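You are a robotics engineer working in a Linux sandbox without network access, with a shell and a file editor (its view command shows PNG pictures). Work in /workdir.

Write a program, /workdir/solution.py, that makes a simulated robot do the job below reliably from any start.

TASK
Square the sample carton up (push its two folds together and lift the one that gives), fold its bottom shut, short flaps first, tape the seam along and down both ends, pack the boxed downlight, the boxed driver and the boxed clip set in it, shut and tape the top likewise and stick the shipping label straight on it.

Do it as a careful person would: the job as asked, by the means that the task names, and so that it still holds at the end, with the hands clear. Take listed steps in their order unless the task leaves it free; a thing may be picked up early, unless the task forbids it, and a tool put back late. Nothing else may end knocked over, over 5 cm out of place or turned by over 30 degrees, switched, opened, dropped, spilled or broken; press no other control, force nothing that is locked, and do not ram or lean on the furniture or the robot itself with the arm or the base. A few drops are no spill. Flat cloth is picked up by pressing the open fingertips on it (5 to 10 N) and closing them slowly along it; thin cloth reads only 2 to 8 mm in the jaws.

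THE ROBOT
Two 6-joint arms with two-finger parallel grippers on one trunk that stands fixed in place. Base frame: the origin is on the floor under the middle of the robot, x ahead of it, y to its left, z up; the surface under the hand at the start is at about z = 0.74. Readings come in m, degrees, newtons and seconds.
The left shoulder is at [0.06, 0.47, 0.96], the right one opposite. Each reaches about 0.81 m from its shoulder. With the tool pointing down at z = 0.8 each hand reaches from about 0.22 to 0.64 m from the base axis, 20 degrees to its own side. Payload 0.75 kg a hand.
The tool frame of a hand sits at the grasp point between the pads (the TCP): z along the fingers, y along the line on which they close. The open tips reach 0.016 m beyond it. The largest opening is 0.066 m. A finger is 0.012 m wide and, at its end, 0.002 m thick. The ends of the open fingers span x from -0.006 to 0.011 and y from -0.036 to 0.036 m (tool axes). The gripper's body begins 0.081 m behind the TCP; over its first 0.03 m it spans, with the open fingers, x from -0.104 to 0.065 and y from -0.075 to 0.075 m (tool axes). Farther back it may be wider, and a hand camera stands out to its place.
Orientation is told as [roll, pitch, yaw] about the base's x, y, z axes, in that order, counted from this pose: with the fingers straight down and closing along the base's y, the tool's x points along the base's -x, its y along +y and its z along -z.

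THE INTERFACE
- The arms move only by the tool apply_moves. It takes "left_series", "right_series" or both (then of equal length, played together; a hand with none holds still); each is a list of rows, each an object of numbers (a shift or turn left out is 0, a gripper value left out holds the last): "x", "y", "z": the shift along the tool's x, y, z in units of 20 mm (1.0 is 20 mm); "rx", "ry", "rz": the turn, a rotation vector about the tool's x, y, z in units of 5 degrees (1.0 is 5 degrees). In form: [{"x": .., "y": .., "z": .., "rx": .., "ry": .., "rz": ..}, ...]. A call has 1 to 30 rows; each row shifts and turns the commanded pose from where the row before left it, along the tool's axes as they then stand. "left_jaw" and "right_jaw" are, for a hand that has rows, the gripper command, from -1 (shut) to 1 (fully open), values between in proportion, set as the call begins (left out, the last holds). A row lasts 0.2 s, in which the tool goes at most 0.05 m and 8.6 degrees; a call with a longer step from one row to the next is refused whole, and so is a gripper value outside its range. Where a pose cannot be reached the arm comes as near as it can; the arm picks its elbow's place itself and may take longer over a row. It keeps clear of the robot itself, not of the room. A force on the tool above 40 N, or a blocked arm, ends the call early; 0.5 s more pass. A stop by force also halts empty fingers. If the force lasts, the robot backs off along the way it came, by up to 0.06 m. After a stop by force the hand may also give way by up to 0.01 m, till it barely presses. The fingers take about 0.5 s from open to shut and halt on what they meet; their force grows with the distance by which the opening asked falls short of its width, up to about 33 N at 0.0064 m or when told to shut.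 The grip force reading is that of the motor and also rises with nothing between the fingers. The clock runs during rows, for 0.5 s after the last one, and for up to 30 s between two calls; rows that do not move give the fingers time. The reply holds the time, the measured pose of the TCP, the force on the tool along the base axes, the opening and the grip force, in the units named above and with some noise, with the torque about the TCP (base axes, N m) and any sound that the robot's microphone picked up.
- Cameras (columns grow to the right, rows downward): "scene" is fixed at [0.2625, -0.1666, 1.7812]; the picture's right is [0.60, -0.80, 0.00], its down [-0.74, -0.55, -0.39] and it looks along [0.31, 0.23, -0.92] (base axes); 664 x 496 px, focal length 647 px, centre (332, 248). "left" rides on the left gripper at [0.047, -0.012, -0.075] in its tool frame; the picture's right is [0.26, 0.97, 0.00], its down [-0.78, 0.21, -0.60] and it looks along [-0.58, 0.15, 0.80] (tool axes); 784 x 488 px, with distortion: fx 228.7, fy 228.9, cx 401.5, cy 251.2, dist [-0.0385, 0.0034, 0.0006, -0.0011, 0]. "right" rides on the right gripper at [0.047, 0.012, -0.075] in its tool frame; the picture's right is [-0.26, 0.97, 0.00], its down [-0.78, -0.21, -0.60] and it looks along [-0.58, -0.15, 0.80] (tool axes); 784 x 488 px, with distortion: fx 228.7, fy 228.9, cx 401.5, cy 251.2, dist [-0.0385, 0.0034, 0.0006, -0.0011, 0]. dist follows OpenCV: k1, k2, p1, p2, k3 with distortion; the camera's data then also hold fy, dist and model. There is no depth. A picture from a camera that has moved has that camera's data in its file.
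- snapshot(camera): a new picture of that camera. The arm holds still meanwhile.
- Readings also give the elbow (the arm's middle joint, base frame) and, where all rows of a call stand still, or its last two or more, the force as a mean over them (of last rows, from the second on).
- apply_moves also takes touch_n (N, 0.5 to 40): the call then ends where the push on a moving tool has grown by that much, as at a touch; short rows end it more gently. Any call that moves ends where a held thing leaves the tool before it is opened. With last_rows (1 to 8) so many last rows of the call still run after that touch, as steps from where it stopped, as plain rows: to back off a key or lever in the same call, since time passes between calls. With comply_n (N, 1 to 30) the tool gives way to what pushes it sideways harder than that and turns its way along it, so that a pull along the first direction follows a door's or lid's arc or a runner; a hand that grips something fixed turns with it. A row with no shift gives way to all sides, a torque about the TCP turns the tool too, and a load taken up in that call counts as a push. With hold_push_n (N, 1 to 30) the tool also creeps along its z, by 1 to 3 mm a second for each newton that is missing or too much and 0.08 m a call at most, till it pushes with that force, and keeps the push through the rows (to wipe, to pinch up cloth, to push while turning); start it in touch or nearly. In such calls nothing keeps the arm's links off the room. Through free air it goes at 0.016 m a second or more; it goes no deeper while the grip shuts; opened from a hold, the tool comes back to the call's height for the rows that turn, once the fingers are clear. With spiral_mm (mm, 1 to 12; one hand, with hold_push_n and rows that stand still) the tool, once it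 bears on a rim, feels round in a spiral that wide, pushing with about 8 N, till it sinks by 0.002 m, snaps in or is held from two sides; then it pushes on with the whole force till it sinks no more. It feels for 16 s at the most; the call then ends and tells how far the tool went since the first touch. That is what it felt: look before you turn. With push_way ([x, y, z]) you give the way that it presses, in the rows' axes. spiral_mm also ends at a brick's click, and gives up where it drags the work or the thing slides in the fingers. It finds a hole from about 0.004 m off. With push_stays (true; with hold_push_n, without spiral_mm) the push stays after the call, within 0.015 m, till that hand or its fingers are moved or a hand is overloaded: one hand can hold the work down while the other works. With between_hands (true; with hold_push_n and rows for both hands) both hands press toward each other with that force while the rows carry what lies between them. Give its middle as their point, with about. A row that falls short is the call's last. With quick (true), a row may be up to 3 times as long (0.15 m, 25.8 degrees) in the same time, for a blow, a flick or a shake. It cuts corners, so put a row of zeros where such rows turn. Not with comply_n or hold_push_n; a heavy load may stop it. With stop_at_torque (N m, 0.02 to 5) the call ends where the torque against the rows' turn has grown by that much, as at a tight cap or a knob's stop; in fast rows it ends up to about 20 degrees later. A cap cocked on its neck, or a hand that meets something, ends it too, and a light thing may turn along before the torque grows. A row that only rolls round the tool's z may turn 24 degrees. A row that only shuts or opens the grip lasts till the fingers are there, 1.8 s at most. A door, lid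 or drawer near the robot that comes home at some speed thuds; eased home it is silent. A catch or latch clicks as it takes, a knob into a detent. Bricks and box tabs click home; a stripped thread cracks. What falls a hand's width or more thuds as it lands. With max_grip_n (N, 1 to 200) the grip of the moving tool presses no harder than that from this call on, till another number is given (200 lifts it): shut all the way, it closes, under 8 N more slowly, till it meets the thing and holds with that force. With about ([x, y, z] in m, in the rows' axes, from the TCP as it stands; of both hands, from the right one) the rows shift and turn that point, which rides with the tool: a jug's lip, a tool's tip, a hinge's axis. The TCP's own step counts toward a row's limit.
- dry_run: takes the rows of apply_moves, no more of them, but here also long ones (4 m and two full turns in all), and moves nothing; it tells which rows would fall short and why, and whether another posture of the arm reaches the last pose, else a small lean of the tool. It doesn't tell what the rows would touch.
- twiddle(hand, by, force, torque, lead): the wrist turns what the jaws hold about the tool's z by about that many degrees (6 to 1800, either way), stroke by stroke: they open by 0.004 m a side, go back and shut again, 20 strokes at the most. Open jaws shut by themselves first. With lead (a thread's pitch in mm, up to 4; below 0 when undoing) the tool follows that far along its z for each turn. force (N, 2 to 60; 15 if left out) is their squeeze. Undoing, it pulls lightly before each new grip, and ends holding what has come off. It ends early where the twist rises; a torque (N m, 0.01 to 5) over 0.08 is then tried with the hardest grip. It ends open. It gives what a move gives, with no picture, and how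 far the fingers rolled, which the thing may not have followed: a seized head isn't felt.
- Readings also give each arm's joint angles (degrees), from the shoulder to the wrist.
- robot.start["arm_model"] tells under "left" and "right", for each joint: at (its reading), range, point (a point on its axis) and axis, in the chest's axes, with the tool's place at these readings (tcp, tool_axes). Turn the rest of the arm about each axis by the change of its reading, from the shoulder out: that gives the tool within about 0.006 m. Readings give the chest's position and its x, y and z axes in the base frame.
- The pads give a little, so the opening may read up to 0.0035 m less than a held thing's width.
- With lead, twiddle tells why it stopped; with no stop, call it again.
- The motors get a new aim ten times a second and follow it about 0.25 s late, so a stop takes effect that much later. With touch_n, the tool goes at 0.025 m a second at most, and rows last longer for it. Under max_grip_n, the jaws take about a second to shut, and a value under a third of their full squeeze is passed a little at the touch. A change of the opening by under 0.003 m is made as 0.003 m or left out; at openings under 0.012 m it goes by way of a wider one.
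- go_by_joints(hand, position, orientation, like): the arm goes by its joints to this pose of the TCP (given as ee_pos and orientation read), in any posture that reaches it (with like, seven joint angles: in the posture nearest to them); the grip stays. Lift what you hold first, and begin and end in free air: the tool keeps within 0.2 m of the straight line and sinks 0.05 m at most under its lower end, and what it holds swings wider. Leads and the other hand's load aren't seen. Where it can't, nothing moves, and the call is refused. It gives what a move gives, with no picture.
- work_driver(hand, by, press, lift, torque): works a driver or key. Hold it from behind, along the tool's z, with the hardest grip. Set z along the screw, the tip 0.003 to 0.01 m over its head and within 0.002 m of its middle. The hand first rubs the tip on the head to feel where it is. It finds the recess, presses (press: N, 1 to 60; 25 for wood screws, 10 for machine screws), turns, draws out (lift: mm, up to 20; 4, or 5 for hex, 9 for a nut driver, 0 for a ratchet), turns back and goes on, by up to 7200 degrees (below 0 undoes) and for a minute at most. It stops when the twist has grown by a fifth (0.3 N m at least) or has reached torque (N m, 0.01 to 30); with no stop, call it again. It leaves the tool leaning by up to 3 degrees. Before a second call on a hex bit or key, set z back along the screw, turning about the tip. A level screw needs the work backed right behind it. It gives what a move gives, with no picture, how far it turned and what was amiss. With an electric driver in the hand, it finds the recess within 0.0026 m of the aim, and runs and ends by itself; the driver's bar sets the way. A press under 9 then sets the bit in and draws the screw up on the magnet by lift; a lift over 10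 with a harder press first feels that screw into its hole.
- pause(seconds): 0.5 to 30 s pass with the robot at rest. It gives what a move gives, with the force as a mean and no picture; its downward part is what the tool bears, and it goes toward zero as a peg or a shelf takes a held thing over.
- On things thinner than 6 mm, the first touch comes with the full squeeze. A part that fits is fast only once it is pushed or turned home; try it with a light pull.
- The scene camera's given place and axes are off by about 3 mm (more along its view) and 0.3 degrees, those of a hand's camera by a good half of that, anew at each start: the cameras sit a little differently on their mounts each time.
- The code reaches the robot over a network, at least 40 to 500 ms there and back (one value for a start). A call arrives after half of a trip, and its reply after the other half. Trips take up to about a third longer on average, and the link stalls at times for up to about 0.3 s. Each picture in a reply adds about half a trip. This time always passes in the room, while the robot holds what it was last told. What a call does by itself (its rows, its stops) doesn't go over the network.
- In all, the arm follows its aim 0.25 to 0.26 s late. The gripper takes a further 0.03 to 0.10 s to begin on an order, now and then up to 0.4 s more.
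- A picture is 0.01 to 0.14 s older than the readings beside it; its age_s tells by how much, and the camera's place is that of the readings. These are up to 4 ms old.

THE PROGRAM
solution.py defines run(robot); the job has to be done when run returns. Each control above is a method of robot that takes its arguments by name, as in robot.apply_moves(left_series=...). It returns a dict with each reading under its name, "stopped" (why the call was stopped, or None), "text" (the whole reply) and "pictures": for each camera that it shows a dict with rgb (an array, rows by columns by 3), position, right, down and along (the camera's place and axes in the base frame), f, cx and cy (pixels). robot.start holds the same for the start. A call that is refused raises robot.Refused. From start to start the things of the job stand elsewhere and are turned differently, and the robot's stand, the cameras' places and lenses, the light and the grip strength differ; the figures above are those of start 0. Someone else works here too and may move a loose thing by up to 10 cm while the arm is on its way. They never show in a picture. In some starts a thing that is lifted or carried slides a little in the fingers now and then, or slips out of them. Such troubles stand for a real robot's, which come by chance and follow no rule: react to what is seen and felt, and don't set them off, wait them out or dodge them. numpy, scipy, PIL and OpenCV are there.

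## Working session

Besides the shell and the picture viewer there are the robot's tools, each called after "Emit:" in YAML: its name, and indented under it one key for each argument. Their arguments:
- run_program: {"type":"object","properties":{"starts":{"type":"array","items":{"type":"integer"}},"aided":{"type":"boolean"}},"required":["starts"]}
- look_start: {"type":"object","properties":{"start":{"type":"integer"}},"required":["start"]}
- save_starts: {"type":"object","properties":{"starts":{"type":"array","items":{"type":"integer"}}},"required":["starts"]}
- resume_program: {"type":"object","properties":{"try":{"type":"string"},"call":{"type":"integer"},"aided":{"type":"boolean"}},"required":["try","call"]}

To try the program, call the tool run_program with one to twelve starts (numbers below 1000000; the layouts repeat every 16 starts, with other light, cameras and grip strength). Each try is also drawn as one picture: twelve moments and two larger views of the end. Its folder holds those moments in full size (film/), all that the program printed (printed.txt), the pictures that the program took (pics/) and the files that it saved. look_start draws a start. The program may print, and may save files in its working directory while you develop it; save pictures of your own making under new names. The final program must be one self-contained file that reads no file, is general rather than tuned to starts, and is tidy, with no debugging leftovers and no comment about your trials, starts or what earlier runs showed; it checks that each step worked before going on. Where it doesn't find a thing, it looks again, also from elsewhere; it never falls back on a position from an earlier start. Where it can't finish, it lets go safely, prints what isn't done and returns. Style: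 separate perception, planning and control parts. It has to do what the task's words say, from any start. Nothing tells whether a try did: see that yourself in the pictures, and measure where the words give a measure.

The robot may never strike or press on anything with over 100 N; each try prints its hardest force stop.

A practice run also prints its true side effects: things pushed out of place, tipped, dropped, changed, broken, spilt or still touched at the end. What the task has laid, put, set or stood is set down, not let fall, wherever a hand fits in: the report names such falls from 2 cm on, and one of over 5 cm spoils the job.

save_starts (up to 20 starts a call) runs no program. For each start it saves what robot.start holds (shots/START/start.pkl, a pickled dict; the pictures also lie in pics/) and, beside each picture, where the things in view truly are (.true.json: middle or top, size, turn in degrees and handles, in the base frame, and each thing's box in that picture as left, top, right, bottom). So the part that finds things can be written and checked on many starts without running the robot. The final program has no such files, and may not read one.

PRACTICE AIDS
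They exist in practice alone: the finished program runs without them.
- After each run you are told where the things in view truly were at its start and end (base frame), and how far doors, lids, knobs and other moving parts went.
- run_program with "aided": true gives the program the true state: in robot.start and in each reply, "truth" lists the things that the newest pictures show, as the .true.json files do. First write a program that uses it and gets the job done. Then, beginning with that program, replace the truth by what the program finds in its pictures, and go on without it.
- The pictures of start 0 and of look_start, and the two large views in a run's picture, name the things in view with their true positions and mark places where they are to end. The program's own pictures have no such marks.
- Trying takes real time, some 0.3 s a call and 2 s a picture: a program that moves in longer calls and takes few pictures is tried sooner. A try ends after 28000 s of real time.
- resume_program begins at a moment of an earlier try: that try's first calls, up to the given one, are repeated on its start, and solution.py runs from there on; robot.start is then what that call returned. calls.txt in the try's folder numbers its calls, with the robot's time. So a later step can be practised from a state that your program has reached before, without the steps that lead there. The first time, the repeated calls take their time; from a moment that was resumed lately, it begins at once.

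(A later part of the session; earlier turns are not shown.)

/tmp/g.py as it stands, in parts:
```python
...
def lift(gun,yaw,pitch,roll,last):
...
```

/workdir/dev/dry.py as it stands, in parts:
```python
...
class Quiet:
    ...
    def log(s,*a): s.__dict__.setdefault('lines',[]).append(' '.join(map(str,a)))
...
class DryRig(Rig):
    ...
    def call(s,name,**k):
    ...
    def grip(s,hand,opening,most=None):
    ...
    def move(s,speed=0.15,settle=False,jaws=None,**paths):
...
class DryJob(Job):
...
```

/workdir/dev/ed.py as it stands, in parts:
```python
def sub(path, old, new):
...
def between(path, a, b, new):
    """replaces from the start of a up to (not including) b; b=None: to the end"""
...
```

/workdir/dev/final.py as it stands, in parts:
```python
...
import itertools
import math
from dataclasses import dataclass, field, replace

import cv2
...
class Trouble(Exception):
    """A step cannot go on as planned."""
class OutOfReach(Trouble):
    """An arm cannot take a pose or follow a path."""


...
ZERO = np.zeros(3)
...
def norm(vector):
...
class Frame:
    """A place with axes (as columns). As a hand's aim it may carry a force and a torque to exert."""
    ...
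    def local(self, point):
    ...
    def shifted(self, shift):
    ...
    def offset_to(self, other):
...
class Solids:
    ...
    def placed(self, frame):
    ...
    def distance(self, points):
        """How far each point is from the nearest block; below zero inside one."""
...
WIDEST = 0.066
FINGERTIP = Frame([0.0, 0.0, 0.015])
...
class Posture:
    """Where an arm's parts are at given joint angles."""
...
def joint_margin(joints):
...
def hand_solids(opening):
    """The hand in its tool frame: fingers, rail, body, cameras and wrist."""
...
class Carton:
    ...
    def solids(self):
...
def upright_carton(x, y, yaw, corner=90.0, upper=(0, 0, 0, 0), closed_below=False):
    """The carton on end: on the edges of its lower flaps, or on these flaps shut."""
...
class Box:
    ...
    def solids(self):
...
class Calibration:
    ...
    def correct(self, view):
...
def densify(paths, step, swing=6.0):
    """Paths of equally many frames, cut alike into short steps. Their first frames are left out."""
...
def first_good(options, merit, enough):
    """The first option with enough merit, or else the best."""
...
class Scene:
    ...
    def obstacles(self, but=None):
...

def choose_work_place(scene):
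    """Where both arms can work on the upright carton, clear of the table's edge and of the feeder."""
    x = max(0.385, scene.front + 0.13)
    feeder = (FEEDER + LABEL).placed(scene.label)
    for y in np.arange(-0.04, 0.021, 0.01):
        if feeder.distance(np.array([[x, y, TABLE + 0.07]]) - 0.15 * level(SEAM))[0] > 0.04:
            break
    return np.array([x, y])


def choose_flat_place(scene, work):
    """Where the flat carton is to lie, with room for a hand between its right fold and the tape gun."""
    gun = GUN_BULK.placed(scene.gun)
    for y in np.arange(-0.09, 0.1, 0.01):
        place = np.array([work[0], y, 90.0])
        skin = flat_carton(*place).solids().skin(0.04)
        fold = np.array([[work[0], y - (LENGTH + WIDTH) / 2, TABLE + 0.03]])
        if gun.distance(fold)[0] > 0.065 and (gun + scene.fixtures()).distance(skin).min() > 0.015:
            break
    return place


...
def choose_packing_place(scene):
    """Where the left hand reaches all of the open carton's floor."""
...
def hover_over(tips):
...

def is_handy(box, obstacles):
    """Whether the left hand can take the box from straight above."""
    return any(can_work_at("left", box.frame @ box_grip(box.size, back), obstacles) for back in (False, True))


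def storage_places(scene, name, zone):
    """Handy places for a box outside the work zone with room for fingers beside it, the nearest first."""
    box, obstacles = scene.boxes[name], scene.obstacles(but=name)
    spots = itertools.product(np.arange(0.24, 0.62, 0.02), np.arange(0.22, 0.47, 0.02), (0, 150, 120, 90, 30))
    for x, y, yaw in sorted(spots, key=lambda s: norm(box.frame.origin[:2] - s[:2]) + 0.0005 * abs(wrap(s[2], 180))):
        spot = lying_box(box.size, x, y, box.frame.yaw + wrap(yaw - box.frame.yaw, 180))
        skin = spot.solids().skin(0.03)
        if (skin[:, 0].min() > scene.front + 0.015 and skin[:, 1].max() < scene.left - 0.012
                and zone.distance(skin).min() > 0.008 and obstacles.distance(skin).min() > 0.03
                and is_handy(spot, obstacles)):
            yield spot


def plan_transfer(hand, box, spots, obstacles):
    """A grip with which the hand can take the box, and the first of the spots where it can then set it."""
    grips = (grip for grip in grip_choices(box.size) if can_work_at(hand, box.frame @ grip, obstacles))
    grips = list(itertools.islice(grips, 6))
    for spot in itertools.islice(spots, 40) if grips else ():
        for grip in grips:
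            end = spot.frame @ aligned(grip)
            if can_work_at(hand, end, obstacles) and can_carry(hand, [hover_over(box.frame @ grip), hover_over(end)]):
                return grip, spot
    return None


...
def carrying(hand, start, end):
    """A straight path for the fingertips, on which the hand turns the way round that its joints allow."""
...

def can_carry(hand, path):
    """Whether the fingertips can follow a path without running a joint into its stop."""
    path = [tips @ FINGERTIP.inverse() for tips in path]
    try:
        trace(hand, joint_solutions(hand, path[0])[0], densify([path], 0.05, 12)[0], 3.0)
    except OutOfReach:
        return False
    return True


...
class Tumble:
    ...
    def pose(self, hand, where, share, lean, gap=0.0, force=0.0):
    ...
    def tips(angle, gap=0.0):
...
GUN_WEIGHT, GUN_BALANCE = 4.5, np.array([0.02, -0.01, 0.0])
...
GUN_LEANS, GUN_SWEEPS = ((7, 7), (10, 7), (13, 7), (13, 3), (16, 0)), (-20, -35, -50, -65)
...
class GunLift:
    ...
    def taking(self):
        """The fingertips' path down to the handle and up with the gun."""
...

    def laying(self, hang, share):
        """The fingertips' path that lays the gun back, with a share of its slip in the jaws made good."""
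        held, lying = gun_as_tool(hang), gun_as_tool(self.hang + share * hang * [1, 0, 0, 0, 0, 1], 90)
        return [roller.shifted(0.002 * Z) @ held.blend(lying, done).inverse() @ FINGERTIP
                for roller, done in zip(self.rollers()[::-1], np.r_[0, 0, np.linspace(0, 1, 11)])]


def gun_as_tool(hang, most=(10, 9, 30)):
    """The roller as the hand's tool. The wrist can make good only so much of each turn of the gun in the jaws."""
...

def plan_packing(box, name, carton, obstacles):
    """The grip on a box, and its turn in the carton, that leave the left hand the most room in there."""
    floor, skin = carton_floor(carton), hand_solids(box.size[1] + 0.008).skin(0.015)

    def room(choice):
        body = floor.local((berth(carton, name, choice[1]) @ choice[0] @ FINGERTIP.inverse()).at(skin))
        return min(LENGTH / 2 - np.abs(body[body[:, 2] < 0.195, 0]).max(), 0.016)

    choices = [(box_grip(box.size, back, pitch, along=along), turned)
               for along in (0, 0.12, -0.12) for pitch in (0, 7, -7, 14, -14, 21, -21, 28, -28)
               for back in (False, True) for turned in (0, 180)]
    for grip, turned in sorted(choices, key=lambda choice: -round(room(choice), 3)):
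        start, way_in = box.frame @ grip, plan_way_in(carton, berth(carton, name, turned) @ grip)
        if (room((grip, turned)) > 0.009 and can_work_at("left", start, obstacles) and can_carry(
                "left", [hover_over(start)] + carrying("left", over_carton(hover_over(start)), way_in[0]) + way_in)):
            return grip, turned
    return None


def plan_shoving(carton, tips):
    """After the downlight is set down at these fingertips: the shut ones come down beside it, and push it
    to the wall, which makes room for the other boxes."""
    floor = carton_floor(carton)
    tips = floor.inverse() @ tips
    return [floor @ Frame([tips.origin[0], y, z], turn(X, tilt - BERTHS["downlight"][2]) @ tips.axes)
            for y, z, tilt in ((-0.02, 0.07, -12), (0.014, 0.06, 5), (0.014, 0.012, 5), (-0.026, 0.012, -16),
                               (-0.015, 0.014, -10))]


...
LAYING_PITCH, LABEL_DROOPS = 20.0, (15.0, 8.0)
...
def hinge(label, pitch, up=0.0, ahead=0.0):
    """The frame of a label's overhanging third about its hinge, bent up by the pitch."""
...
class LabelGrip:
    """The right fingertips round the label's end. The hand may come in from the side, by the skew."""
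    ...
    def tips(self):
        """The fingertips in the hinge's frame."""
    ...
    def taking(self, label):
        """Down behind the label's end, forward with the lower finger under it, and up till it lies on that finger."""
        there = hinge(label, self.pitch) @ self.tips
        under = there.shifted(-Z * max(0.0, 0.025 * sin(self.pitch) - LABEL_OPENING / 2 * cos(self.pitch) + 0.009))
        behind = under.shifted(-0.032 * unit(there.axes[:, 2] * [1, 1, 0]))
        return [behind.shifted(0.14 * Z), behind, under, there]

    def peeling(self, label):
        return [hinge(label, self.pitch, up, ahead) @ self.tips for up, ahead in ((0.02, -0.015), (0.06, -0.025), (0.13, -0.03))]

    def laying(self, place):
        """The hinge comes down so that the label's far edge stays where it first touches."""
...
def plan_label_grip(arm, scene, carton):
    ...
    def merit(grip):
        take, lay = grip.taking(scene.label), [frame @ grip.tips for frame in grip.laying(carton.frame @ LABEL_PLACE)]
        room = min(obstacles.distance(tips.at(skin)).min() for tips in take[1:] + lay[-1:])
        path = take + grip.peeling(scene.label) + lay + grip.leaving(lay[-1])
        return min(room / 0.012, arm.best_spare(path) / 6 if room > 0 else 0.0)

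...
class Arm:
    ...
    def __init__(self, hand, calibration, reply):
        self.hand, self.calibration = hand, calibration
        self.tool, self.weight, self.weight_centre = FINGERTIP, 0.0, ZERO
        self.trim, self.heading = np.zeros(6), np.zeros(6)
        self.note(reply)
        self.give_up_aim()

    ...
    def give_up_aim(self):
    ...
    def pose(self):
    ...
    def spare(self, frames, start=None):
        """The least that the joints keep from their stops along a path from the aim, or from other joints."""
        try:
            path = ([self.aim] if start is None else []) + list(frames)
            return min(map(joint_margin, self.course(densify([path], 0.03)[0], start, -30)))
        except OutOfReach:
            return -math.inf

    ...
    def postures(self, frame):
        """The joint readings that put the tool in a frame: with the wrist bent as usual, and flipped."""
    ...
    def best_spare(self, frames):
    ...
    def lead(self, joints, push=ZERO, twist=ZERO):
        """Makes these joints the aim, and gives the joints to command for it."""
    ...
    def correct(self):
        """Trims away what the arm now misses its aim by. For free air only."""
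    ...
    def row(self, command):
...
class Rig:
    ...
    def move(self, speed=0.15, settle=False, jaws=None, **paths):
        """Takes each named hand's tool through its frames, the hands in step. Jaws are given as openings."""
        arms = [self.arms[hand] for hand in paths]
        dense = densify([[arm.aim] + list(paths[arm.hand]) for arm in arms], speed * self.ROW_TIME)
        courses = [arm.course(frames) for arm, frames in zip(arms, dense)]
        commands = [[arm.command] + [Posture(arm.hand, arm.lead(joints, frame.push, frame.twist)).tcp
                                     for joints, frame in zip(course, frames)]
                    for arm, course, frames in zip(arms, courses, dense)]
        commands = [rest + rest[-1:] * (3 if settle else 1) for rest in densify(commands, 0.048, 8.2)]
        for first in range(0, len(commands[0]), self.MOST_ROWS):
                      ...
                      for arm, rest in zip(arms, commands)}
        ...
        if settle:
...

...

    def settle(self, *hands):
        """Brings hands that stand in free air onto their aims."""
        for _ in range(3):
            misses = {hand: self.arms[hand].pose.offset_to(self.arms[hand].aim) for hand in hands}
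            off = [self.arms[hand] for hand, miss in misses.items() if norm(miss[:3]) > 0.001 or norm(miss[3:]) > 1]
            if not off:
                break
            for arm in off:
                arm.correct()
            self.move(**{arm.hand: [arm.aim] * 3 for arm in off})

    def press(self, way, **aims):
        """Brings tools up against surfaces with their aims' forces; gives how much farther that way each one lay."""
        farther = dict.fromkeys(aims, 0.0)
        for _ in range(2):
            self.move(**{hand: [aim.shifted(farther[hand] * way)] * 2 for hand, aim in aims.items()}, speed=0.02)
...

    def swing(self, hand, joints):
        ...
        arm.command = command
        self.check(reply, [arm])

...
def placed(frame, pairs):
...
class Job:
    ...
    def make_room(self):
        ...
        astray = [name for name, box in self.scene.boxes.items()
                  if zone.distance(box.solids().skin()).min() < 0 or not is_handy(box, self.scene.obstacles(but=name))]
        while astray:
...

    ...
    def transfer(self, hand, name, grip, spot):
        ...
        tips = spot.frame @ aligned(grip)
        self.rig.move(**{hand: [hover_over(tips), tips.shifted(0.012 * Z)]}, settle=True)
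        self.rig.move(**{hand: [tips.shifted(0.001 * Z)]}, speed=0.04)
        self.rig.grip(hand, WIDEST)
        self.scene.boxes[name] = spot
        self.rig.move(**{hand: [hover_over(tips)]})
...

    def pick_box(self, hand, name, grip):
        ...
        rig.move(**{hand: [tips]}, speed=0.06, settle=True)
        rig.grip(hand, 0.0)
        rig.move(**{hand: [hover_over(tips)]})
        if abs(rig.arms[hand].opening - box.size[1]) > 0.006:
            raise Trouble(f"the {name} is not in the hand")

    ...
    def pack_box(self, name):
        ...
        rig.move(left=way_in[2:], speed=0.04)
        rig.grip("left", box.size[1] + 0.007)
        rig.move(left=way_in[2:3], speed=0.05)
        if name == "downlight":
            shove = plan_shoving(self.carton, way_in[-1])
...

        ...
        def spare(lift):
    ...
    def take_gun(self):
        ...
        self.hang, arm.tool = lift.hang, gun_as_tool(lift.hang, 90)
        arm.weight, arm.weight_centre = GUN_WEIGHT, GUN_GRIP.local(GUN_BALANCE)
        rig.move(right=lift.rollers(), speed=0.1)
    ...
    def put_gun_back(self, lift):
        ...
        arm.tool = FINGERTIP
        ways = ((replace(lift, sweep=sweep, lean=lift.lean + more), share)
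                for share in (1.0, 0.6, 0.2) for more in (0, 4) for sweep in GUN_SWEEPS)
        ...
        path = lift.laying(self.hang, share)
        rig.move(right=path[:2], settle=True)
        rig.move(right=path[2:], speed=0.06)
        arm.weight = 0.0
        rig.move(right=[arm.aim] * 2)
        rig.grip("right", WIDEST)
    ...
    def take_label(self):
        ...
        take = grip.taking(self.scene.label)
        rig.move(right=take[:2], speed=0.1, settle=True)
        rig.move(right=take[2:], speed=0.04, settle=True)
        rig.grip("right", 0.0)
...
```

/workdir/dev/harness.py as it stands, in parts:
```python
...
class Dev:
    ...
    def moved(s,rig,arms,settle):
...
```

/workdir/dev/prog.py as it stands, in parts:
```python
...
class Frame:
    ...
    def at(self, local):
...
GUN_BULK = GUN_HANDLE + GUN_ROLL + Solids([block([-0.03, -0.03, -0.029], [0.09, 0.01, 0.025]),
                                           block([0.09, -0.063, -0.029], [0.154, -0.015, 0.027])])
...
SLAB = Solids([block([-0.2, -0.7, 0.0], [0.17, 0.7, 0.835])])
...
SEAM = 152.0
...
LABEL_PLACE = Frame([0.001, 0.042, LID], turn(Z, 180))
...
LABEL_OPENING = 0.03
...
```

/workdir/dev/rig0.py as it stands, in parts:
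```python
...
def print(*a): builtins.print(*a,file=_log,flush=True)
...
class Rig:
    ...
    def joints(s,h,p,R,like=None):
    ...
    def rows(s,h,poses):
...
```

```bash
cd /workdir; cat dev/src/44_plan_carton.py; cat dev/ed.py; cat dev/build.py
```

```text
# ======================================================================================
# Planning: squaring the carton up and turning it over
# ======================================================================================

SEAM = 152.0
OVERBENT = 135.0
STRADDLE = 0.05


def at_fold(y, z, lean, push=(0, 0)):
    """Fingertips in a lying carton's ground frame, leaning to the right, pushing along y and z."""
    return Frame([0, y, z], turn(X, lean) @ DOWN, [0, *push])


def raised_fold(corner):
    """The y and z of the crease that rises as the carton opens."""
    return -LENGTH / 2 - WIDTH * cos(corner), BOARD + WIDTH * sin(corner)


def beside_fold(corner, force):
    """The shut right fingertips beside the rising fold, which bears on the finger's flank."""
    y, z = raised_fold(corner)
    depth, lean = np.interp(corner, (20, 40, 60, 80), (0.002, 0.006, 0.011, 0.014)), np.interp(corner, (20, 60), (8, 0))
    y -= BOARD * sin(corner) + 0.002 + depth * math.tan(math.radians(20 - lean))
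    return at_fold(y, z + BOARD - depth, lean, (force, 0))


def astride_fold(corner, clear, push=(0, 0)):
    """The open right fingertips astride the raised fold: one on the end wall, one this far above the top."""
    y, z = raised_fold(corner)
    lean = min(45, 90 - corner / 2)
    drop = STRADDLE * sin(lean) - BOARD - clear
    inward = min(drop - 1.4 * BOARD, (drop * cos(corner) - BOARD) / sin(corner))
    return at_fold(y + inward + STRADDLE / 2 * cos(lean), z - drop + STRADDLE / 2 * sin(lean), lean, push)


def stopper(corner, force, gap=0.0):
    """The left fingertips planted on the table at the fold that stays down, leaning away from the rising wall."""
    return at_fold(LENGTH / 2 + 0.004 + gap, 0.001, np.interp(corner, (30, 70), (-29, -43)), (-force, -4))


def plan_opening():
    """Both hands' paths, in the ground frame, that push the folds together and lift the one that gives."""
    left, right = LENGTH / 2 + 0.003, -LENGTH / 2 - WIDTH - 0.003
    near = [(at_fold(left + 0.012, z, -29), at_fold(right - 0.012, z, 8)) for z in (0.16, 0.02)]
    near.append((at_fold(left + 0.008, 0.005, -29), at_fold(right - 0.008, 0.006, 8)))
    lift = [(at_fold(left, 0.003, -29, (-1, 0)), at_fold(right, 0.005, 8, (1, 0))),
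            (stopper(0, 3), at_fold(right, 0.005, 8, (3, 0))),
            (stopper(0, 8), at_fold(right, 0.005, 8, (8, 0))),
            (stopper(0, 11), at_fold(right + 0.002, 0.04, 8, (11, 1))),
            (stopper(0, 23), at_fold(right + 0.002, 0.04, 8, (23, 2)))]
    lift += [(stopper(corner, force), beside_fold(corner, force))
             for corner, force in ((20, 18), (30, 12), (40, 9), (50, 8), (60, 7), (70, 6), (82, 4))]
    lower = [(stopper(corner, 1), beside_fold(corner, 0)) for corner in (70, 60, 50, 40, 30, 20)]
    return near, lift, lower + [(at_fold(left + 0.02, z, -29), at_fold(right - 0.005, z + 0.06, 8)) for z in (0.01, 0.12)]


def plan_straddling(corner):
    """Both hands' paths that take the half open carton by its raised fold and bring it up to square."""
    aside = astride_fold(corner, 0.013).shifted(-0.045 * Y)
    near = [(stopper(corner, 0, 0.012).pushing().shifted(Z * up), aside.shifted(Z * rise))
            for up, rise in ((0.2, 0.12), (0.006, 0.0))]
    lift = [(stopper(corner, 0, 0.002), astride_fold(corner, 0.013))]
    return near, lift + [(stopper(c, 3), astride_fold(c, 0.008, (3.5, 1))) for c in np.linspace(corner + 3, 87, 7)]


def plan_overbend():
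    """The right hand's path that bends the carton past square, and the one that lets it come back.

    It presses down while it pushes, so that the table holds the carton once the left hand has left.
    """
    there = [astride_fold(corner, 0, push) for corner, push in (
        (95, (3, -13)), (103, (2, -11)), (111, (1, -9)), (119, (1, -8)), (127, (1, -7)), (OVERBENT, (3, -11)))]
    back = [astride_fold(corner, 0, (0, -1)) for corner in (127, 119, 111, 103, 95)]
    away = astride_fold(84, 0.012)
    return there, back + [away, away.shifted(0.03 * (Z - Y)), away.shifted(0.12 * Z - 0.05 * Y)]


@dataclass
class Tumble:
    """Turning the carton over between two hands that press on opposite walls.

    The grips are given in a level frame whose y runs along the axis, toward the left hand. The left
    hand's open fingers turn the carton; the right hand's shut ones are a pivot.
    """
    start: Frame
    end: Frame
    span: float
    angle: float
    rolls: tuple
    lift: float
    force: float
    pivot_lean: float = 0.0

    def pose(self, hand, where, share, lean, gap=0.0, force=0.0):
        s = SIDE[hand]
        roll = self.rolls[0] + share * self.angle if hand == "left" else self.rolls[1]
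        lean = lean if hand == "left" else max(lean, self.pivot_lean)
        axes = turn(X, s * lean) @ turn(Y, roll) @ axes_along(-s * Y, -Z)
        return where @ Frame(s * (self.span / 2 + gap) * Y, axes, -s * force * Y)

    def paths(self, hand):
        """The way in, the squeeze, the turn in the air, and the way out."""
        high = [frame.shifted(Z * (self.lift - frame.origin[2])) for frame in (self.start, self.end)]
        way_in = [self.pose(hand, self.start.shifted(Z * (1.06 - self.start.origin[2])), 0, 7, 0.07),
                  self.pose(hand, self.start, 0, 7, 0.04), self.pose(hand, self.start, 0, 7, 0.012)]
        squeeze = [self.pose(hand, self.start, 0, 7, 0, force) for force in (0.0, self.force)]
        turning = [self.pose(hand, high[0].blend(high[1], share), share, 0, 0, self.force)
                   for share in np.linspace(0, 1, 13)]
        turning += [self.pose(hand, self.end.shifted(Z * up), 1, 7, 0, self.force) for up in (0.012, 0.0)]
        way_out = [self.pose(hand, self.end, 1, 7, gap) for gap in (0.0, 0.04)]
        way_out.append(self.pose(hand, self.end.shifted(Z * (1.06 - self.end.origin[2])), 1, 7, 0.09))
        return way_in, squeeze, turning, way_out


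def plan_standing_up(carton, work):
    """The lying carton's near end goes up. The hands press on its end walls, a little above their middle."""
    above = 0.04
    start = standing(*carton.frame.at(above * Y), carton.frame.yaw - 90)
    end = standing(work[0] + above, work[1], TABLE + LONG_HINGE + FLAP, 0)
    return Tumble(start, end, LENGTH + 2 * BOARD, 90, (-90, 15), TABLE + 0.2, 13.0)


def plan_flip(carton, goal):
    """The carton is turned upside down about its width. The hands press near its centre of gravity."""
    start = standing(*carton.frame.at(-0.015 * Z), carton.frame.yaw - 180)
    end = standing(*goal.frame.at(0.015 * Z), goal.frame.yaw - 180)
    return Tumble(start, end, WIDTH + 2 * BOARD, 180, (-180, 0), TABLE + 0.215, 9.0, 14.0)
def sub(path, old, new):
    path='/workdir/dev/src/'+path+'.py'; s=open(path).read(); assert s.count(old)==1,(path,old[:60],s.count(old)); open(path,'w').write(s.replace(old,new))
def between(path, a, b, new):
    """replaces from the start of a up to (not including) b; b=None: to the end"""
    path='/workdir/dev/src/'+path+'.py'; s=open(path).read(); assert s.count(a)==1,(path,a,s.count(a)); i=s.index(a); j=len(s) if b is None else s.index(b,i+1); open(path,'w').write(s[:i]+new+s[j:])
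"""src/*.py -> dev/prog.py (with #dev lines) and dev/final.py (without)"""
import glob,re
src=''.join(open(f).read() for f in sorted(glob.glob('/workdir/dev/src/*.py')))
open('/workdir/dev/prog.py','w').write(src)
open('/workdir/dev/final.py','w').write(''.join(l for l in src.splitlines(True) if '#dev' not in l))
```

```bash
cd /workdir; cat > /tmp/e.py <<'E'
from ed import *
sub('10_geometry','import math\n','import math\nimport re\n')
between('50_control','        commands = [[arm.command] + [Posture','    def settle(','''        commands = [[Posture(arm.hand, arm.lead(joints, frame.push, frame.twist)).tcp for joints, frame in zip(course, frames)]
                    for arm, course, frames in zip(arms, courses, dense)]
        self.play(arms, [rest + rest[-1:] * (3 if settle else 1) for rest in commands], jaws or {})
        DEV.moved(self, arms, settle)  #dev
        if settle:
            self.settle(*paths)

    def play(self, arms, commands, jaws):
        """Sends commanded poses as rows. It goes on where only something has slid off a hand that carries nothing."""
        while commands[0]:
            commands, done = densify([[arm.command] + rest for arm, rest in zip(arms, commands)], 0.048, 8.2), self.MOST_ROWS
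            series = {arm.hand + "_series": [arm.row(command) for command in rest[:done]] for arm, rest in zip(arms, commands)}
            series.update({hand + "_jaw": 2 * opening / WIDEST - 1 for hand, opening in jaws.items()})
            stop = self.call("apply_moves", **series)["stopped"]
            slid = stop and re.search(r"row (\\d+) \\((\\w+) hand\\): the held thing left", stop)
            if slid and not self.arms[slid[2]].load:
                done = int(slid[1]) - 1
                for arm in arms:
                    arm.command = arm.reading
            else:
                self.check(stop, arms)
            commands = [rest[done:] for rest in commands]

    def check(self, stop, arms):
        if stop:
            for arm in arms:
                arm.give_up_aim()
            raise Trouble(f"a move was stopped: {stop}")

''')
between('50_control','    def settle(','    def press(','''    def settle(self, *hands):
        """Brings hands that stand in free air onto their aims."""
        for most in (0.018, 0.008, 0.008):
            misses = {arm: arm.pose.offset_to(arm.aim) for arm in map(self.arms.get, hands)}
            off = [arm for arm, miss in misses.items() if norm(miss[:3]) > 0.001 or norm(miss[3:]) > 1]
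            for arm in off:
                DEV.log("   SETTLE", arm.hand, most, misses[arm][:3] * 1000, arm.force) if norm(misses[arm][:3]) > 0.5 * most else None  #dev
                if norm(misses[arm][:3]) > most:
                    arm.trim = np.zeros(6)
                    raise Trouble(f"the {arm.hand} hand is held up by something")
                arm.correct()
            if off:
                self.move(**{arm.hand: [arm.aim] * 3 for arm in off})

''')
sub('50_control','self.check(reply, [arm])','self.check(reply["stopped"], [arm])')
sub('50_control','''        self.tool, self.weight, self.weight_centre = FINGERTIP, 0.0, ZERO
''','''        self.tool, self.load, self.weight, self.weight_centre = FINGERTIP, None, 0.0, ZERO
''')
# gun
sub('47_plan_tape','''    def laying(self, hang, share):
        """The fingertips' path that lays the gun back, with a share of its slip in the jaws made good."""
        held, lying = gun_as_tool(hang), gun_as_tool(self.hang + share * hang * [1, 0, 0, 0, 0, 1], 90)''','''    def laying(self, hang):
        """The fingertips' path that lays the gun back. It has slid in the jaws, but squares itself as it rolls."""
        held, lying = gun_as_tool(hang), gun_as_tool(self.hang + hang * [1, 0, 0, 0, 0, 0], 90)''')
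between('60_job','        ways = ((replace(lift','        rig.move(right=path[:2], settle=True)','''        ways = (replace(lift, sweep=sweep, lean=lift.lean + more).laying(self.hang) for more in (0, 4) for sweep in GUN_SWEEPS)
        path = first_good(ways, arm.spare, 4.0)
        DEV.log("   lay", arm.spare(path))  #dev
''')
sub('60_job','''        arm.weight, arm.weight_centre = GUN_WEIGHT,''','''        arm.load, arm.weight, arm.weight_centre = "tape gun", GUN_WEIGHT,''')
sub('60_job','''        arm.weight = 0.0
''','''        arm.load, arm.weight = None, 0.0
''')
sub('60_job','''        rig.grip(hand, 0.0)
        rig.move(**{hand: [hover_over(tips)]})''','''        rig.grip(hand, 0.0)
        rig.arms[hand].load = name
        rig.move(**{hand: [hover_over(tips)]})''')
sub('60_job','''        self.rig.grip(hand, WIDEST)
        self.scene.boxes[name] = spot''','''        self.rig.grip(hand, WIDEST)
        self.scene.boxes[name], self.rig.arms[hand].load = spot, None''')
sub('60_job','''        rig.grip("left", box.size[1] + 0.007)
''','''        rig.grip("left", box.size[1] + 0.007)
        self.left.load = None
''')
# packable
between('42_plan_room','def is_handy(','def storage_places','')
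sub('42_plan_room','and is_handy(spot, obstacles)):','and is_handy(scene, name, spot)):')
sub('48_plan_packing','def plan_shoving(','''def is_handy(scene, name, box):
    """Whether the left hand will be able to pack a box from where it lies."""
    carton = upright_carton(*choose_packing_place(scene), 180, closed_below=True)
    return plan_packing(box, name, carton, scene.obstacles(but=name) + carton.solids(), 7.0) is not None


def plan_shoving(''')
sub('48_plan_packing','def plan_packing(box, name, carton, obstacles):','def plan_packing(box, name, carton, obstacles, margin=3.0):')
sub('48_plan_packing','''way_in[0]) + way_in)):''','''way_in[0]) + way_in, margin)):''')
sub('42_plan_room','def can_carry(hand, path):','def can_carry(hand, path, margin=3.0):')
sub('42_plan_room','densify([path], 0.05, 12)[0], 3.0)','densify([path], 0.05, 12)[0], margin)')
sub('60_job','not is_handy(box, self.scene.obstacles(but=name))]','not is_handy(self.scene, name, box)]')
sub('42_plan_room','''can_carry(hand, [hover_over(box.frame @ grip), hover_over(end)]):''','''can_carry(hand, carrying(hand, hover_over(box.frame @ grip), hover_over(end))):''')
sub('60_job','''        self.rig.move(**{hand: [hover_over(tips), tips.shifted(0.012 * Z)]}, settle=True)''','''        way = carrying(hand, self.rig.arms[hand].aim, hover_over(tips))
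        self.rig.move(**{hand: way + [tips.shifted(0.015 * Z)]}, settle=True)''')
E
./py /tmp/e.py; python3 dev/build.py; ./py dev/dry.py all make_room,pack,tape_seam,stick_label 2>&1 | sed 's/label grip LabelGrip//; s/  */ /g' | cut -c1-250
```

```text
0 work [418. -40.] l:dri (pitch=16, skew=15) 1.2440047239907863 908s/14s 
 tape_seam: G left 10 (tape_top:2410), r sing 6 (tape_top:2420)
 pack: l carton -2 (pack_box:2312), l joint 1 (pack_box:2324)
 tape_seam: G left 10 (tape_top:2410)
 stick_label: r carton -1 (stick_label:2478), hands 11 (dab:2505), l joint 4 (stick_label:2493)
1 work [385. -40.] l:dri l:cli (pitch=16, skew=0) 1.5407490166069262 922s/15s 
 make_room: l fixt 10 (pick_box:2098)
 tape_seam: G left 10 (tape_top:2410)
 pack: l carton -1 (pack_box:2312)
 tape_seam: G left 10 (tape_top:2410), G fixt 2 (tape_seam:2433)
 stick_label: r carton 3 (stick_label:2478), hands 9 (dab:2505)
2 work [385. -40.] l:dow l:cli r:dri l:dri (pitch=16, skew=0) 1.9294662270170717 941s/16s 
 make_room: l fixt 8 (pick_box:2098), r joint 3 (pick_box:2098)
 tape_seam: G left 10 (tape_top:2410)
 pack: l carton -1 (pack_box:2312)
 tape_seam: G left 10 (tape_top:2410), G fixt 2 (tape_seam:2433)
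 stick_label: r carton 3 (stick_label:2478), hands 9 (dab:2505)
3 work [385. -40.] l:dri (pitch=16, skew=0) 1.9294662270170717 901s/15s 
 make_room: l joint 4 (transfer:2084)
 tape_seam: G left 10 (tape_top:2410)
 pack: l carton 1 (pack_box:2312), l fixt 11 (pick_box:2098)
 tape_seam: G left 10 (tape_top:2410), G fixt 2 (tape_seam:2433)
 stick_label: r carton 3 (stick_label:2478), hands 9 (dab:2505)
4 work [385. -40.] l:dow l:dri (pitch=16, skew=15) 1.2440047239907877 920s/15s 
 make_room: l joint 4 (pick_box:2098)
 tape_seam: G left 10 (tape_top:2410)
 pack: l carton -1 (pack_box:2312)
 tape_seam: G left 10 (tape_top:2410), G fixt 2 (tape_seam:2433)
 stick_label: r carton -1 (stick_label:2478), hands 11 (dab:2505), r fixt 8 (stick_label:2488)
5 work [385. -20.] l:dow 836s/14s 
 tape_seam: G left 10 (tape_top:2410)
 pack: l carton -1 (pack_box:2312)
 tape_seam: G fixt 2 (tape_seam:2433), G left 10 (tape_top:2410)
 FAIL stick_label: the right arm's joints cannot follow at [ 0.51 -0.15 0.97]: [ 35. 14. 108. 119. -2. -7.] ['stick_label:28', 'stick_label:2471', 'move:41'] [' (pitch=40, skew=30) 0.6063804265890703']
 stick_label: r sing 5 (take_label:2461)
6 work [385. -40.] l:dow l:dri l:cli (pitch=16, skew=0) 1.9294662270170717 933s/16s 
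 tape_seam: G left 10 (tape_top:2410)
 pack: l carton -1 (pack_box:2312)
 tape_seam: G left 10 (tape_top:2410), G fixt 2 (tape_seam:2433)
 stick_label: r carton 3 (stick_label:2478), hands 9 (dab:2505)
7 work [385. -40.] l:dow l:dri l:cli (pitch=16, skew=0) 1.9294662270170717 939s/16s 
 tape_seam: G left 10 (tape_top:2410)
 pack: l carton -1 (pack_box:2312), l fixt 5 (pick_box:2098)
 tape_seam: G left 10 (tape_top:2410), G fixt 2 (tape_seam:2433)
 stick_label: r carton 3 (stick_label:2478), hands 9 (dab:2505)
8 work [385. -40.] l:dri (pitch=16, skew=15) 1.2440047239907877 903s/15s 
 tape_seam: G left 10 (tape_top:2410)
 pack: l carton -1 (pack_box:2312)
 tape_seam: G left 10 (tape_top:2410), G fixt 2 (tape_seam:2433)
 stick_label: r carton -1 (stick_label:2478), hands 11 (dab:2505), r fixt 8 (stick_label:2488)
9 work [385. -40.] l:dow l:cli (pitch=16, skew=0) 1.9294662270170717 924s/16s 
 tape_seam: G left 10 (tape_top:2410)
 pack: l carton -1 (pack_box:2312)
 tape_seam: G left 10 (tape_top:2410), G fixt 2 (tape_seam:2433)
 stick_label: r carton 3 (stick_label:2478), hands 9 (dab:2505)
10 work [385. -40.] l:dow l:dri (pitch=16, skew=15) 1.0893141125596397 930s/16s 
 tape_seam: G left 10 (tape_top:2410)
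 pack: l carton -1 (pack_box:2312)
 tape_seam: G left 10 (tape_top:2410), G fixt 2 (tape_seam:2433)
 stick_label: r carton -1 (stick_label:2478), hands 11 (dab:2505), r fixt 8 (stick_label:2488)
11 work [385. -40.] l:cli (pitch=16, skew=0) 1.8366190446734518 902s/16s 
 tape_seam: G left 10 (tape_top:2410)
 pack: l carton -1 (pack_box:2312)
 tape_seam: G left 10 (tape_top:2410), G fixt 2 (tape_seam:2433)
 stick_label: r carton 3 (stick_label:2478), hands 9 (dab:2505)
12 work [418. -40.] l:dri l:dow (pitch=16, skew=0) 1.9332734232676982 945s/17s 
 tape_seam: G left 10 (tape_top:2410), r sing 6 (tape_top:2420)
 pack: l carton -1 (pack_box:2312)
 tape_seam: G left 10 (tape_top:2410)
 stick_label: r carton 3 (stick_label:2478), hands 9 (dab:2505), l joint 4 (stick_label:2493)
13 work [385. -40.] l:dow l:dri l:cli (pitch=16, skew=15) 1.2440047239907877 931s/15s 
 tape_seam: G left 10 (tape_top:2410)
 pack: l carton -1 (pack_box:2312)
 tape_seam: G left 10 (tape_top:2410), G fixt 2 (tape_seam:2433)
 stick_label: r sing 2 (approach:1941), r carton -1 (stick_label:2478), hands 11 (dab:2505), r fixt 8 (stick_label:2488)
14 work [385. -40.] l:dow l:dri (pitch=28, skew=0) 1.5407490166069262 915s/16s 
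 tape_seam: G left 10 (tape_top:2410)
 pack: l carton -1 (pack_box:2312)
 tape_seam: G left 10 (tape_top:2410), G fixt 2 (tape_seam:2433)
 stick_label: r carton 3 (stick_label:2478), hands 9 (dab:2505)
15 work [385. -40.] l:dri l:cli (pitch=16, skew=15) 1.2440047239907877 919s/14s 
 tape_seam: G left 10 (tape_top:2410)
 pack: l carton -1 (pack_box:2312)
 tape_seam: G left 10 (tape_top:2410), G fixt 2 (tape_seam:2433)
 stick_label: r carton -1 (stick_label:2478), hands 11 (dab:2505), r fixt 8 (stick_label:2488)
```

```bash
cd /workdir; cat > /tmp/t.py <<'E'
import sys; sys.argv=['x']
from dry import *
import dry
prog.DEV=Quiet()
job=DryJob(5); sc=job.scene; sc.boxes={}
skin = hand_solids(LABEL_OPENING).skin(0.015); skin = FINGERTIP.local(skin[skin[:, 2] < -0.07])
for x,y in ((0.385,-0.02),(0.385,0.0),(0.385,0.02),(0.37,0.0)):
    C=upright_carton(x,y,SEAM,90,[90]*4,True); out=[]
    for p,s in itertools.product((16,22,28,34,40),(0,15,30,45,55)):
        g=LabelGrip(p,s); take=g.taking(sc.label); lay=[f@g.tips for f in g.laying(C.frame@LABEL_PLACE)]
        r=lambda S,T:min(S.distance(t.at(skin)).min() for t in T)*1000
        room=(r(C.solids(),take[1:]),r(GUN_BULK.placed(sc.gun),take[1:]),r(C.solids()+SLAB,lay[-1:]))
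        if min(room)>3:
            path=take+g.peeling(sc.label)+lay; q=job.right.postures(take[1]); 
            out.append('%d,%d:%s sp %.0f q5 %.0f'%(p,s,np.round(room).astype(int),job.right.best_spare(path),q[0][4]))
    print(x,y,*out,sep='\n   ')
E
./py /tmp/t.py
```

```text
0.385
   -0.02
   40,30:[23  7 11] sp 15 q5 21
0.385
   0.0
   34,15:[ 8 28 15] sp 22 q5 26
   40,15:[17 31 15] sp 22 q5 17
   40,30:[32  7 11] sp 15 q5 21
0.385
   0.02
   16,15:[ 4 21 15] sp 18 q5 52
   22,15:[ 5 25 15] sp 18 q5 43
   28,15:[ 9 25 15] sp 18 q5 34
   34,15:[18 28 15] sp 18 q5 26
   40,0:[ 9 65 23] sp 3 q5 33
   40,15:[24 31 15] sp 18 q5 17
   40,30:[43  7 11] sp 15 q5 21
0.37
   0.0
   34,15:[ 9 28  4] sp 20 q5 26
   40,15:[20 31  4] sp 20 q5 17
   40,30:[40  7  6] sp 15 q5 21
```

```bash
cd /workdir; cat > /tmp/e.py <<'E'
from ed import *
sub('49_plan_label','''        return [behind.shifted(0.14 * Z), behind, under, there]

    def peeling(self, label):
        return [hinge(label, self.pitch, up, ahead) @ self.tips for up, ahead in ((0.02, -0.015), (0.06, -0.025), (0.13, -0.03))]
''','''        above = Frame(behind.origin + 0.15 * Z, (hinge(label, LAYING_PITCH) @ self.tips).axes)
        return [above, behind.shifted(0.04 * Z), behind, under, there]

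    def peeling(self, label):
        return [hinge(label, pitch, up, ahead) @ self.tips
                for pitch, up, ahead in ((self.pitch, 0.02, -0.015), (self.pitch, 0.05, -0.025), (LAYING_PITCH, 0.14, -0.03))]
''')
sub('49_plan_label','for tips in take[1:] + lay[-1:])','for tips in take[2:] + lay[-1:])')
sub('60_job','''        rig.move(right=take[:2], speed=0.1, settle=True)
        rig.move(right=take[2:], speed=0.04, settle=True)''','''        rig.move(right=take[:3], speed=0.1, settle=True)
        rig.move(right=take[3:], speed=0.04, settle=True)''')
sub('50_control','''            return min(map(joint_margin, self.course(densify([path], 0.03)[0], start, -30)))
''','''            course = self.course(densify([path], 0.03)[0], start, -30)
            return min(min(joint_margin(joints), abs(joints[4])) for joints in course)
''')
sub('50_control','keep from their stops along','keep from their stops, and the wrist from straight, along')
sub('50_control',' a path from the aim, or from other joints."""',' a path."""')
between('42_plan_room','def choose_work_place','def choose_flat_place','''def choose_work_place(scene):
    """Where both arms can work on the upright carton, clear of the table's edge and of the way to the label."""
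    return np.array([max(0.385, scene.front + 0.13), np.clip(scene.label.at(-0.15 * X)[1] + 0.165, -0.04, 0.02)])


''')
E
./py /tmp/e.py; python3 dev/build.py; ./py dev/dry.py 0,5,10,13 2>&1 | sed 's/label grip LabelGrip//; s/  */ /g' | cut -c1-250
```

```text
0 work [418. -39.] l:dri (pitch=16, skew=15) 1.2440047239907857 909s/13s 
 shut_bottom: hands 2 (fold_short_flaps:2209)
 tape_seam: G left 10 (tape_top:2408), r sing 6 (tape_top:2418)
 pack: l carton -2 (pack_box:2310), l joint 1 (pack_box:2322)
 fold_top_short_flaps: hands 4 (fold_short_flaps:2209)
 fold_long_flaps: hands 4 (press:1858)
 tape_seam: G left 10 (tape_top:2408)
 stick_label: r carton -1 (stick_label:2476), hands 11 (dab:2503)
5 work [385. 11.] l:dow (pitch=34, skew=15) 1.0676548500154623 900s/14s 
 square_up: r joint 3 (overbend:2168)
 shut_bottom: hands 2 (fold_short_flaps:2209)
 tape_seam: G left 10 (tape_top:2408), r sing 5 (tape_top:2411)
 pack: l carton -1 (pack_box:2310)
 fold_top_short_flaps: hands 4 (fold_short_flaps:2209)
 fold_long_flaps: hands 4 (press:1858), l fixt 8 (trap_short_flaps:2252)
 tape_seam: G left 10 (tape_top:2408), G fixt 2 (tape_seam:2431)
 stick_label: r carton -1 (stick_label:2476), hands 11 (dab:2503), r fixt 8 (stick_label:2486)
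10 work [385. -40.] l:dow l:dri (pitch=16, skew=15) 1.0893141125596397 931s/14s 
 shut_bottom: hands 2 (fold_short_flaps:2209)
 tape_seam: G left 10 (tape_top:2408)
 pack: l carton -1 (pack_box:2310)
 fold_top_short_flaps: hands 4 (fold_short_flaps:2209)
 fold_long_flaps: hands 4 (press:1858), l fixt 8 (trap_short_flaps:2249)
 tape_seam: G left 10 (tape_top:2408), G fixt 2 (tape_seam:2431)
 stick_label: r carton -1 (stick_label:2476), hands 11 (dab:2503), r fixt 8 (stick_label:2486)
13 work [385. -40.] l:dow l:dri l:cli (pitch=16, skew=15) 1.2440047239907877 926s/14s 
 shut_bottom: hands 2 (fold_short_flaps:2209)
 tape_seam: G left 10 (tape_top:2408)
 pack: l carton -1 (pack_box:2310)
 fold_top_short_flaps: hands 4 (fold_short_flaps:2209)
 fold_long_flaps: hands 4 (press:1858), l fixt 8 (trap_short_flaps:2249)
 tape_seam: G left 10 (tape_top:2408), G fixt 2 (tape_seam:2431)
 stick_label: r carton -1 (stick_label:2476), hands 11 (dab:2503), r fixt 8 (stick_label:2486)
```

Emit:
run_program:
  starts: [0,1,2,4,5,6,7,9,10,13,14,15]
  aided: true

```text
start 0: the program ran to its end; ended at 731 s after 350 calls; force stops 0; side effects: order back bottom is still touched; order gun is still touched; picture: runs/086_start0/film.png
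truly, at the start (base frame, m): boxed downlight middle [0.659, 0.42, 0.761], turned 134.0 degrees; sample carton inside top [0.43, 0.081, 0.828], turned -90.0 degrees; boxed driver middle [0.39, 0.306, 0.756], turned -177.0 degrees; boxed clip set middle [0.688, 0.228, 0.755], turned -43.0 degrees; shipping label middle [0.71, -0.204, 0.815], turned -90.0 degrees; sample carton back bottom flap middle [0.381, -0.089, 0.752], turned to 0.0 degrees (shut 90.0, open 0.0); sample carton back wall middle [0.475, -0.089, 0.752], turned to 178.0 degrees (shut 90.0, open 0.0); sample carton front bottom flap middle [0.381, 0.081, 0.742], turned to 0.0 degrees (shut 90.0, open 0.0); sample carton left bottom flap middle [0.385, 0.116, 0.749], turned to 0.0 degrees (shut 90.0, open 0.0); sample carton left wall middle [0.475, 0.116, 0.749], turned to 2.0 degrees (shut 90.0, open 0.0); sample carton back top flap middle [0.569, -0.089, 0.752], turned to 0.0 degrees (shut 90.0, open 0.0); sample carton front top flap middle [0.569, 0.081, 0.742], turned to 0.0 degrees (shut 90.0, open 0.0); sample carton left top flap middle [0.565, 0.116, 0.749], turned to 0.0 degrees (shut 90.0, open 0.0); red tape gun middle [0.499, -0.357, 0.769], turned 5.0 degrees
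truly, at the end (base frame, m): sample carton middle [0.343, -0.16, 0.876], turned -27.0 degrees; boxed downlight middle [0.659, 0.42, 0.761], turned 134.0 degrees; sample carton inside top [0.383, -0.083, 0.921], turned -27.0 degrees; boxed driver middle [0.399, 0.338, 0.756], turned 179.0 degrees; boxed clip set middle [0.688, 0.228, 0.755], turned -43.0 degrees; shipping label middle [0.71, -0.204, 0.815], turned -90.0 degrees; sample carton back bottom flap middle [0.419, -0.026, 0.966], turned to 27.0 degrees (shut 90.0, open 0.0); sample carton left bottom flap middle [0.315, -0.049, 0.92], turned to 93.8 degrees (shut 90.0, open 0.0); red tape gun middle [0.622, -0.186, 1.009], turned 146.0 degrees; sample carton back wall middle [0.428, -0.009, 0.876], turned to 92.3 degrees (shut 90.0, open 0.0); sample carton front bottom flap middle [0.359, -0.13, 0.954], turned to 52.1 degrees (shut 90.0, open 0.0); sample carton left wall middle [0.278, -0.028, 0.876], turned to 87.7 degrees (shut 90.0, open 0.0); sample carton right bottom flap middle [0.456, -0.119, 0.92], turned to 94.1 degrees (shut 90.0, open 0.0); sample carton back top flap middle [0.429, -0.007, 0.783], turned to -2.3 degrees (shut 90.0, open 0.0); sample carton right wall middle [0.494, -0.14, 0.876], turned to 87.7 degrees (shut 90.0, open 0.0); sample carton left top flap middle [0.278, -0.028, 0.786], turned to -0.0 degrees (shut 90.0, open 0.0)
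truly, parts that move: sample carton back bottom flap turns from 90 (shut) to 0 (open) degrees: 0 at the start, 0 to 27.1 on the way, 27 at the end; sample carton back wall turns from 90 (shut) to 0 (open) degrees: 178 at the start, 45 to 178 on the way, 92.3 at the end; sample carton front bottom flap turns from 90 (shut) to 0 (open) degrees: 0 at the start, -0.3 to 90.4 on the way, 52.1 at the end; sample carton left bottom flap turns from 90 (shut) to 0 (open) degrees: 0 at the start, 0 to 154 on the way, 93.8 at the end; sample carton left wall turns from 90 (shut) to 0 (open) degrees: 2 at the start, 2 to 135 on the way, 87.7 at the end; sample carton back top flap turns from 90 (shut) to 0 (open) degrees: 0 at the start, -3.7 to 0.1 on the way, -2.3 at the end; sample carton front top flap turns from 90 (shut) to 0 (open) degrees: 0 at the start, 0 to 3.9 on the way, 1.8 at the end; sample carton left top flap turns from 90 (shut) to 0 (open) degrees: 0 at the start, 0 to 0 on the way, -0 at the end

start 1: the program ran to its end; ended at 5 s after 4 calls; force stops 0; side effects: none; picture: runs/086_start1/film.png
truly, at the start (base frame, m): sample carton middle [0.471, 0.014, 0.742], turned -125.0 degrees; boxed downlight middle [0.456, 0.383, 0.761], turned -96.0 degrees; sample carton inside top [0.434, 0.04, 0.828], turned -125.0 degrees; boxed driver middle [0.34, 0.224, 0.756], turned 52.0 degrees; boxed clip set middle [0.237, 0.282, 0.755], turned -101.0 degrees; shipping label middle [0.686, -0.228, 0.815], turned -74.0 degrees; sample carton back bottom flap middle [0.296, -0.071, 0.752], turned to 0.0 degrees (shut 90.0, open 0.0); sample carton right bottom flap middle [0.279, -0.102, 0.745], turned to -0.0 degrees (shut 90.0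, open 0.0); sample carton left bottom flap middle [0.417, 0.094, 0.749], turned to 0.0 degrees (shut 90.0, open 0.0); sample carton back wall middle [0.373, -0.125, 0.752], turned to 178.0 degrees (shut 90.0, open 0.0); sample carton front bottom flap middle [0.394, 0.068, 0.742], turned to 0.0 degrees (shut 90.0, open 0.0); sample carton back top flap middle [0.45, -0.179, 0.752], turned to 0.0 degrees (shut 90.0, open 0.0); sample carton left wall middle [0.491, 0.043, 0.749], turned to 2.0 degrees (shut 90.0, open 0.0); sample carton front top flap middle [0.547, -0.04, 0.742], turned to 0.0 degrees (shut 90.0, open 0.0); sample carton left top flap middle [0.564, -0.009, 0.749], turned to 0.0 degrees (shut 90.0, open 0.0)
truly, at the end (base frame, m): sample carton middle [0.471, 0.014, 0.742], turned -125.0 degrees; boxed downlight middle [0.456, 0.383, 0.761], turned -96.0 degrees; sample carton inside top [0.434, 0.04, 0.828], turned -125.0 degrees; boxed driver middle [0.34, 0.224, 0.756], turned 52.0 degrees; boxed clip set middle [0.237, 0.282, 0.755], turned -101.0 degrees; shipping label middle [0.686, -0.228, 0.815], turned -74.0 degrees; red tape gun middle [0.451, -0.434, 0.769], turned -6.0 degrees
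truly, parts that move: sample carton back bottom flap turns from 90 (shut) to 0 (open) degrees: 0 at the start, 0 to 0 on the way, 0 at the end; sample carton right bottom flap turns from 90 (shut) to 0 (open) degrees: -0 at the start, -0 to -0 on the way, -0 at the end; sample carton left bottom flap turns from 90 (shut) to 0 (open) degrees: 0 at the start, 0 to 0 on the way, 0 at the end; sample carton back wall turns from 90 (shut) to 0 (open) degrees: 178 at the start, 178 to 178 on the way, 178 at the end; sample carton front bottom flap turns from 90 (shut) to 0 (open) degrees: 0 at the start, 0 to 0 on the way, 0 at the end; sample carton back top flap turns from 90 (shut) to 0 (open) degrees: 0 at the start, 0 to 0 on the way, 0 at the end; sample carton left wall turns from 90 (shut) to 0 (open) degrees: 2 at the start, 2 to 2 on the way, 2 at the end; sample carton front top flap turns from 90 (shut) to 0 (open) degrees: 0 at the start, 0 to 0 on the way, 0 at the end

start 2: the program ran to its end; ended at 760 s after 388 calls; force stops 0; side effects: order back bottom is still touched; order gun is still touched; order gun does not stay where it was left; picture: runs/086_start2/film.png
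truly, at the start (base frame, m): sample carton middle [0.375, -0.019, 0.742], turned -90.0 degrees; boxed downlight middle [0.459, 0.278, 0.761], turned -105.0 degrees; sample carton inside top [0.33, -0.019, 0.828], turned -90.0 degrees; boxed driver middle [0.582, -0.021, 0.756], turned 45.0 degrees; boxed clip set middle [0.221, 0.209, 0.755], turned -92.0 degrees; shipping label middle [0.61, -0.304, 0.815], turned -90.0 degrees; sample carton left wall middle [0.375, 0.016, 0.749], turned to 2.0 degrees (shut 90.0, open 0.0); sample carton left top flap middle [0.465, 0.016, 0.749], turned to 0.0 degrees (shut 90.0, open 0.0); sample carton left bottom flap middle [0.285, 0.016, 0.749], turned to 0.0 degrees (shut 90.0, open 0.0); sample carton front top flap middle [0.469, -0.019, 0.742], turned to 0.0 degrees (shut 90.0, open 0.0); sample carton front bottom flap middle [0.281, -0.019, 0.742], turned to 0.0 degrees (shut 90.0, open 0.0); sample carton back bottom flap middle [0.281, -0.189, 0.752], turned to 0.0 degrees (shut 90.0, open 0.0); sample carton back wall middle [0.375, -0.189, 0.752], turned to 178.0 degrees (shut 90.0, open 0.0); sample carton back top flap middle [0.469, -0.189, 0.752], turned to 0.0 degrees (shut 90.0, open 0.0); leaflet middle [0.764, 0.056, 0.873], turned -90.0 degrees; red tape gun middle [0.399, -0.457, 0.769], turned 5.0 degrees
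truly, at the end (base frame, m): sample carton middle [0.299, -0.167, 0.876], turned -27.0 degrees; boxed downlight middle [0.481, 0.294, 0.761], turned -30.0 degrees; boxed driver middle [0.298, 0.339, 0.756], turned 0.0 degrees; boxed clip set middle [0.258, 0.215, 0.755], turned 180.0 degrees; shipping label middle [0.61, -0.304, 0.815], turned -90.0 degrees; sample carton back bottom flap middle [0.375, -0.031, 0.966], turned to 24.3 degrees (shut 90.0, open 0.0); sample carton left bottom flap middle [0.27, -0.057, 0.92], turned to 94.6 degrees (shut 90.0, open 0.0); red tape gun middle [0.576, -0.19, 1.006], turned 150.0 degrees; sample carton back wall middle [0.383, -0.015, 0.876], turned to 92.3 degrees (shut 90.0, open 0.0); sample carton front bottom flap middle [0.312, -0.142, 0.959], turned to 41.4 degrees (shut 90.0, open 0.0); sample carton left wall middle [0.232, -0.036, 0.876], turned to 87.7 degrees (shut 90.0, open 0.0); sample carton right bottom flap middle [0.412, -0.125, 0.921], turned to 93.5 degrees (shut 90.0, open 0.0); sample carton back top flap middle [0.384, -0.014, 0.783], turned to -1.5 degrees (shut 90.0, open 0.0); sample carton left top flap middle [0.232, -0.036, 0.786], turned to -0.0 degrees (shut 90.0, open 0.0); sample carton front top flap middle [0.299, -0.167, 0.783], turned to 0.8 degrees (shut 90.0, open 0.0); label feeder middle [0.636, -0.304, 0.777], turned -90.0 degrees
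truly, parts that move: sample carton left wall turns from 90 (shut) to 0 (open) degrees: 2 at the start, 2 to 135 on the way, 87.7 at the end; sample carton left top flap turns from 90 (shut) to 0 (open) degrees: 0 at the start, 0 to 0 on the way, -0 at the end; sample carton left bottom flap turns from 90 (shut) to 0 (open) degrees: 0 at the start, 0 to 155 on the way, 94.6 at the end; sample carton front top flap turns from 90 (shut) to 0 (open) degrees: 0 at the start, 0 to 4.4 on the way, 0.8 at the end; sample carton front bottom flap turns from 90 (shut) to 0 (open) degrees: 0 at the start, 0 to 90.5 on the way, 41.4 at the end; sample carton back bottom flap turns from 90 (shut) to 0 (open) degrees: 0 at the start, 0 to 24.3 on the way, 24.3 at the end; sample carton back wall turns from 90 (shut) to 0 (open) degrees: 178 at the start, 45 to 178 on the way, 92.3 at the end; sample carton back top flap turns from 90 (shut) to 0 (open) degrees: 0 at the start, -4 to 0 on the way, -1.5 at the end

start 4: the program ran to its end; ended at 731 s after 301 calls; force stops 1, the hardest at 40 N; side effects: order back bottom is still touched; picture: runs/086_start4/film.png
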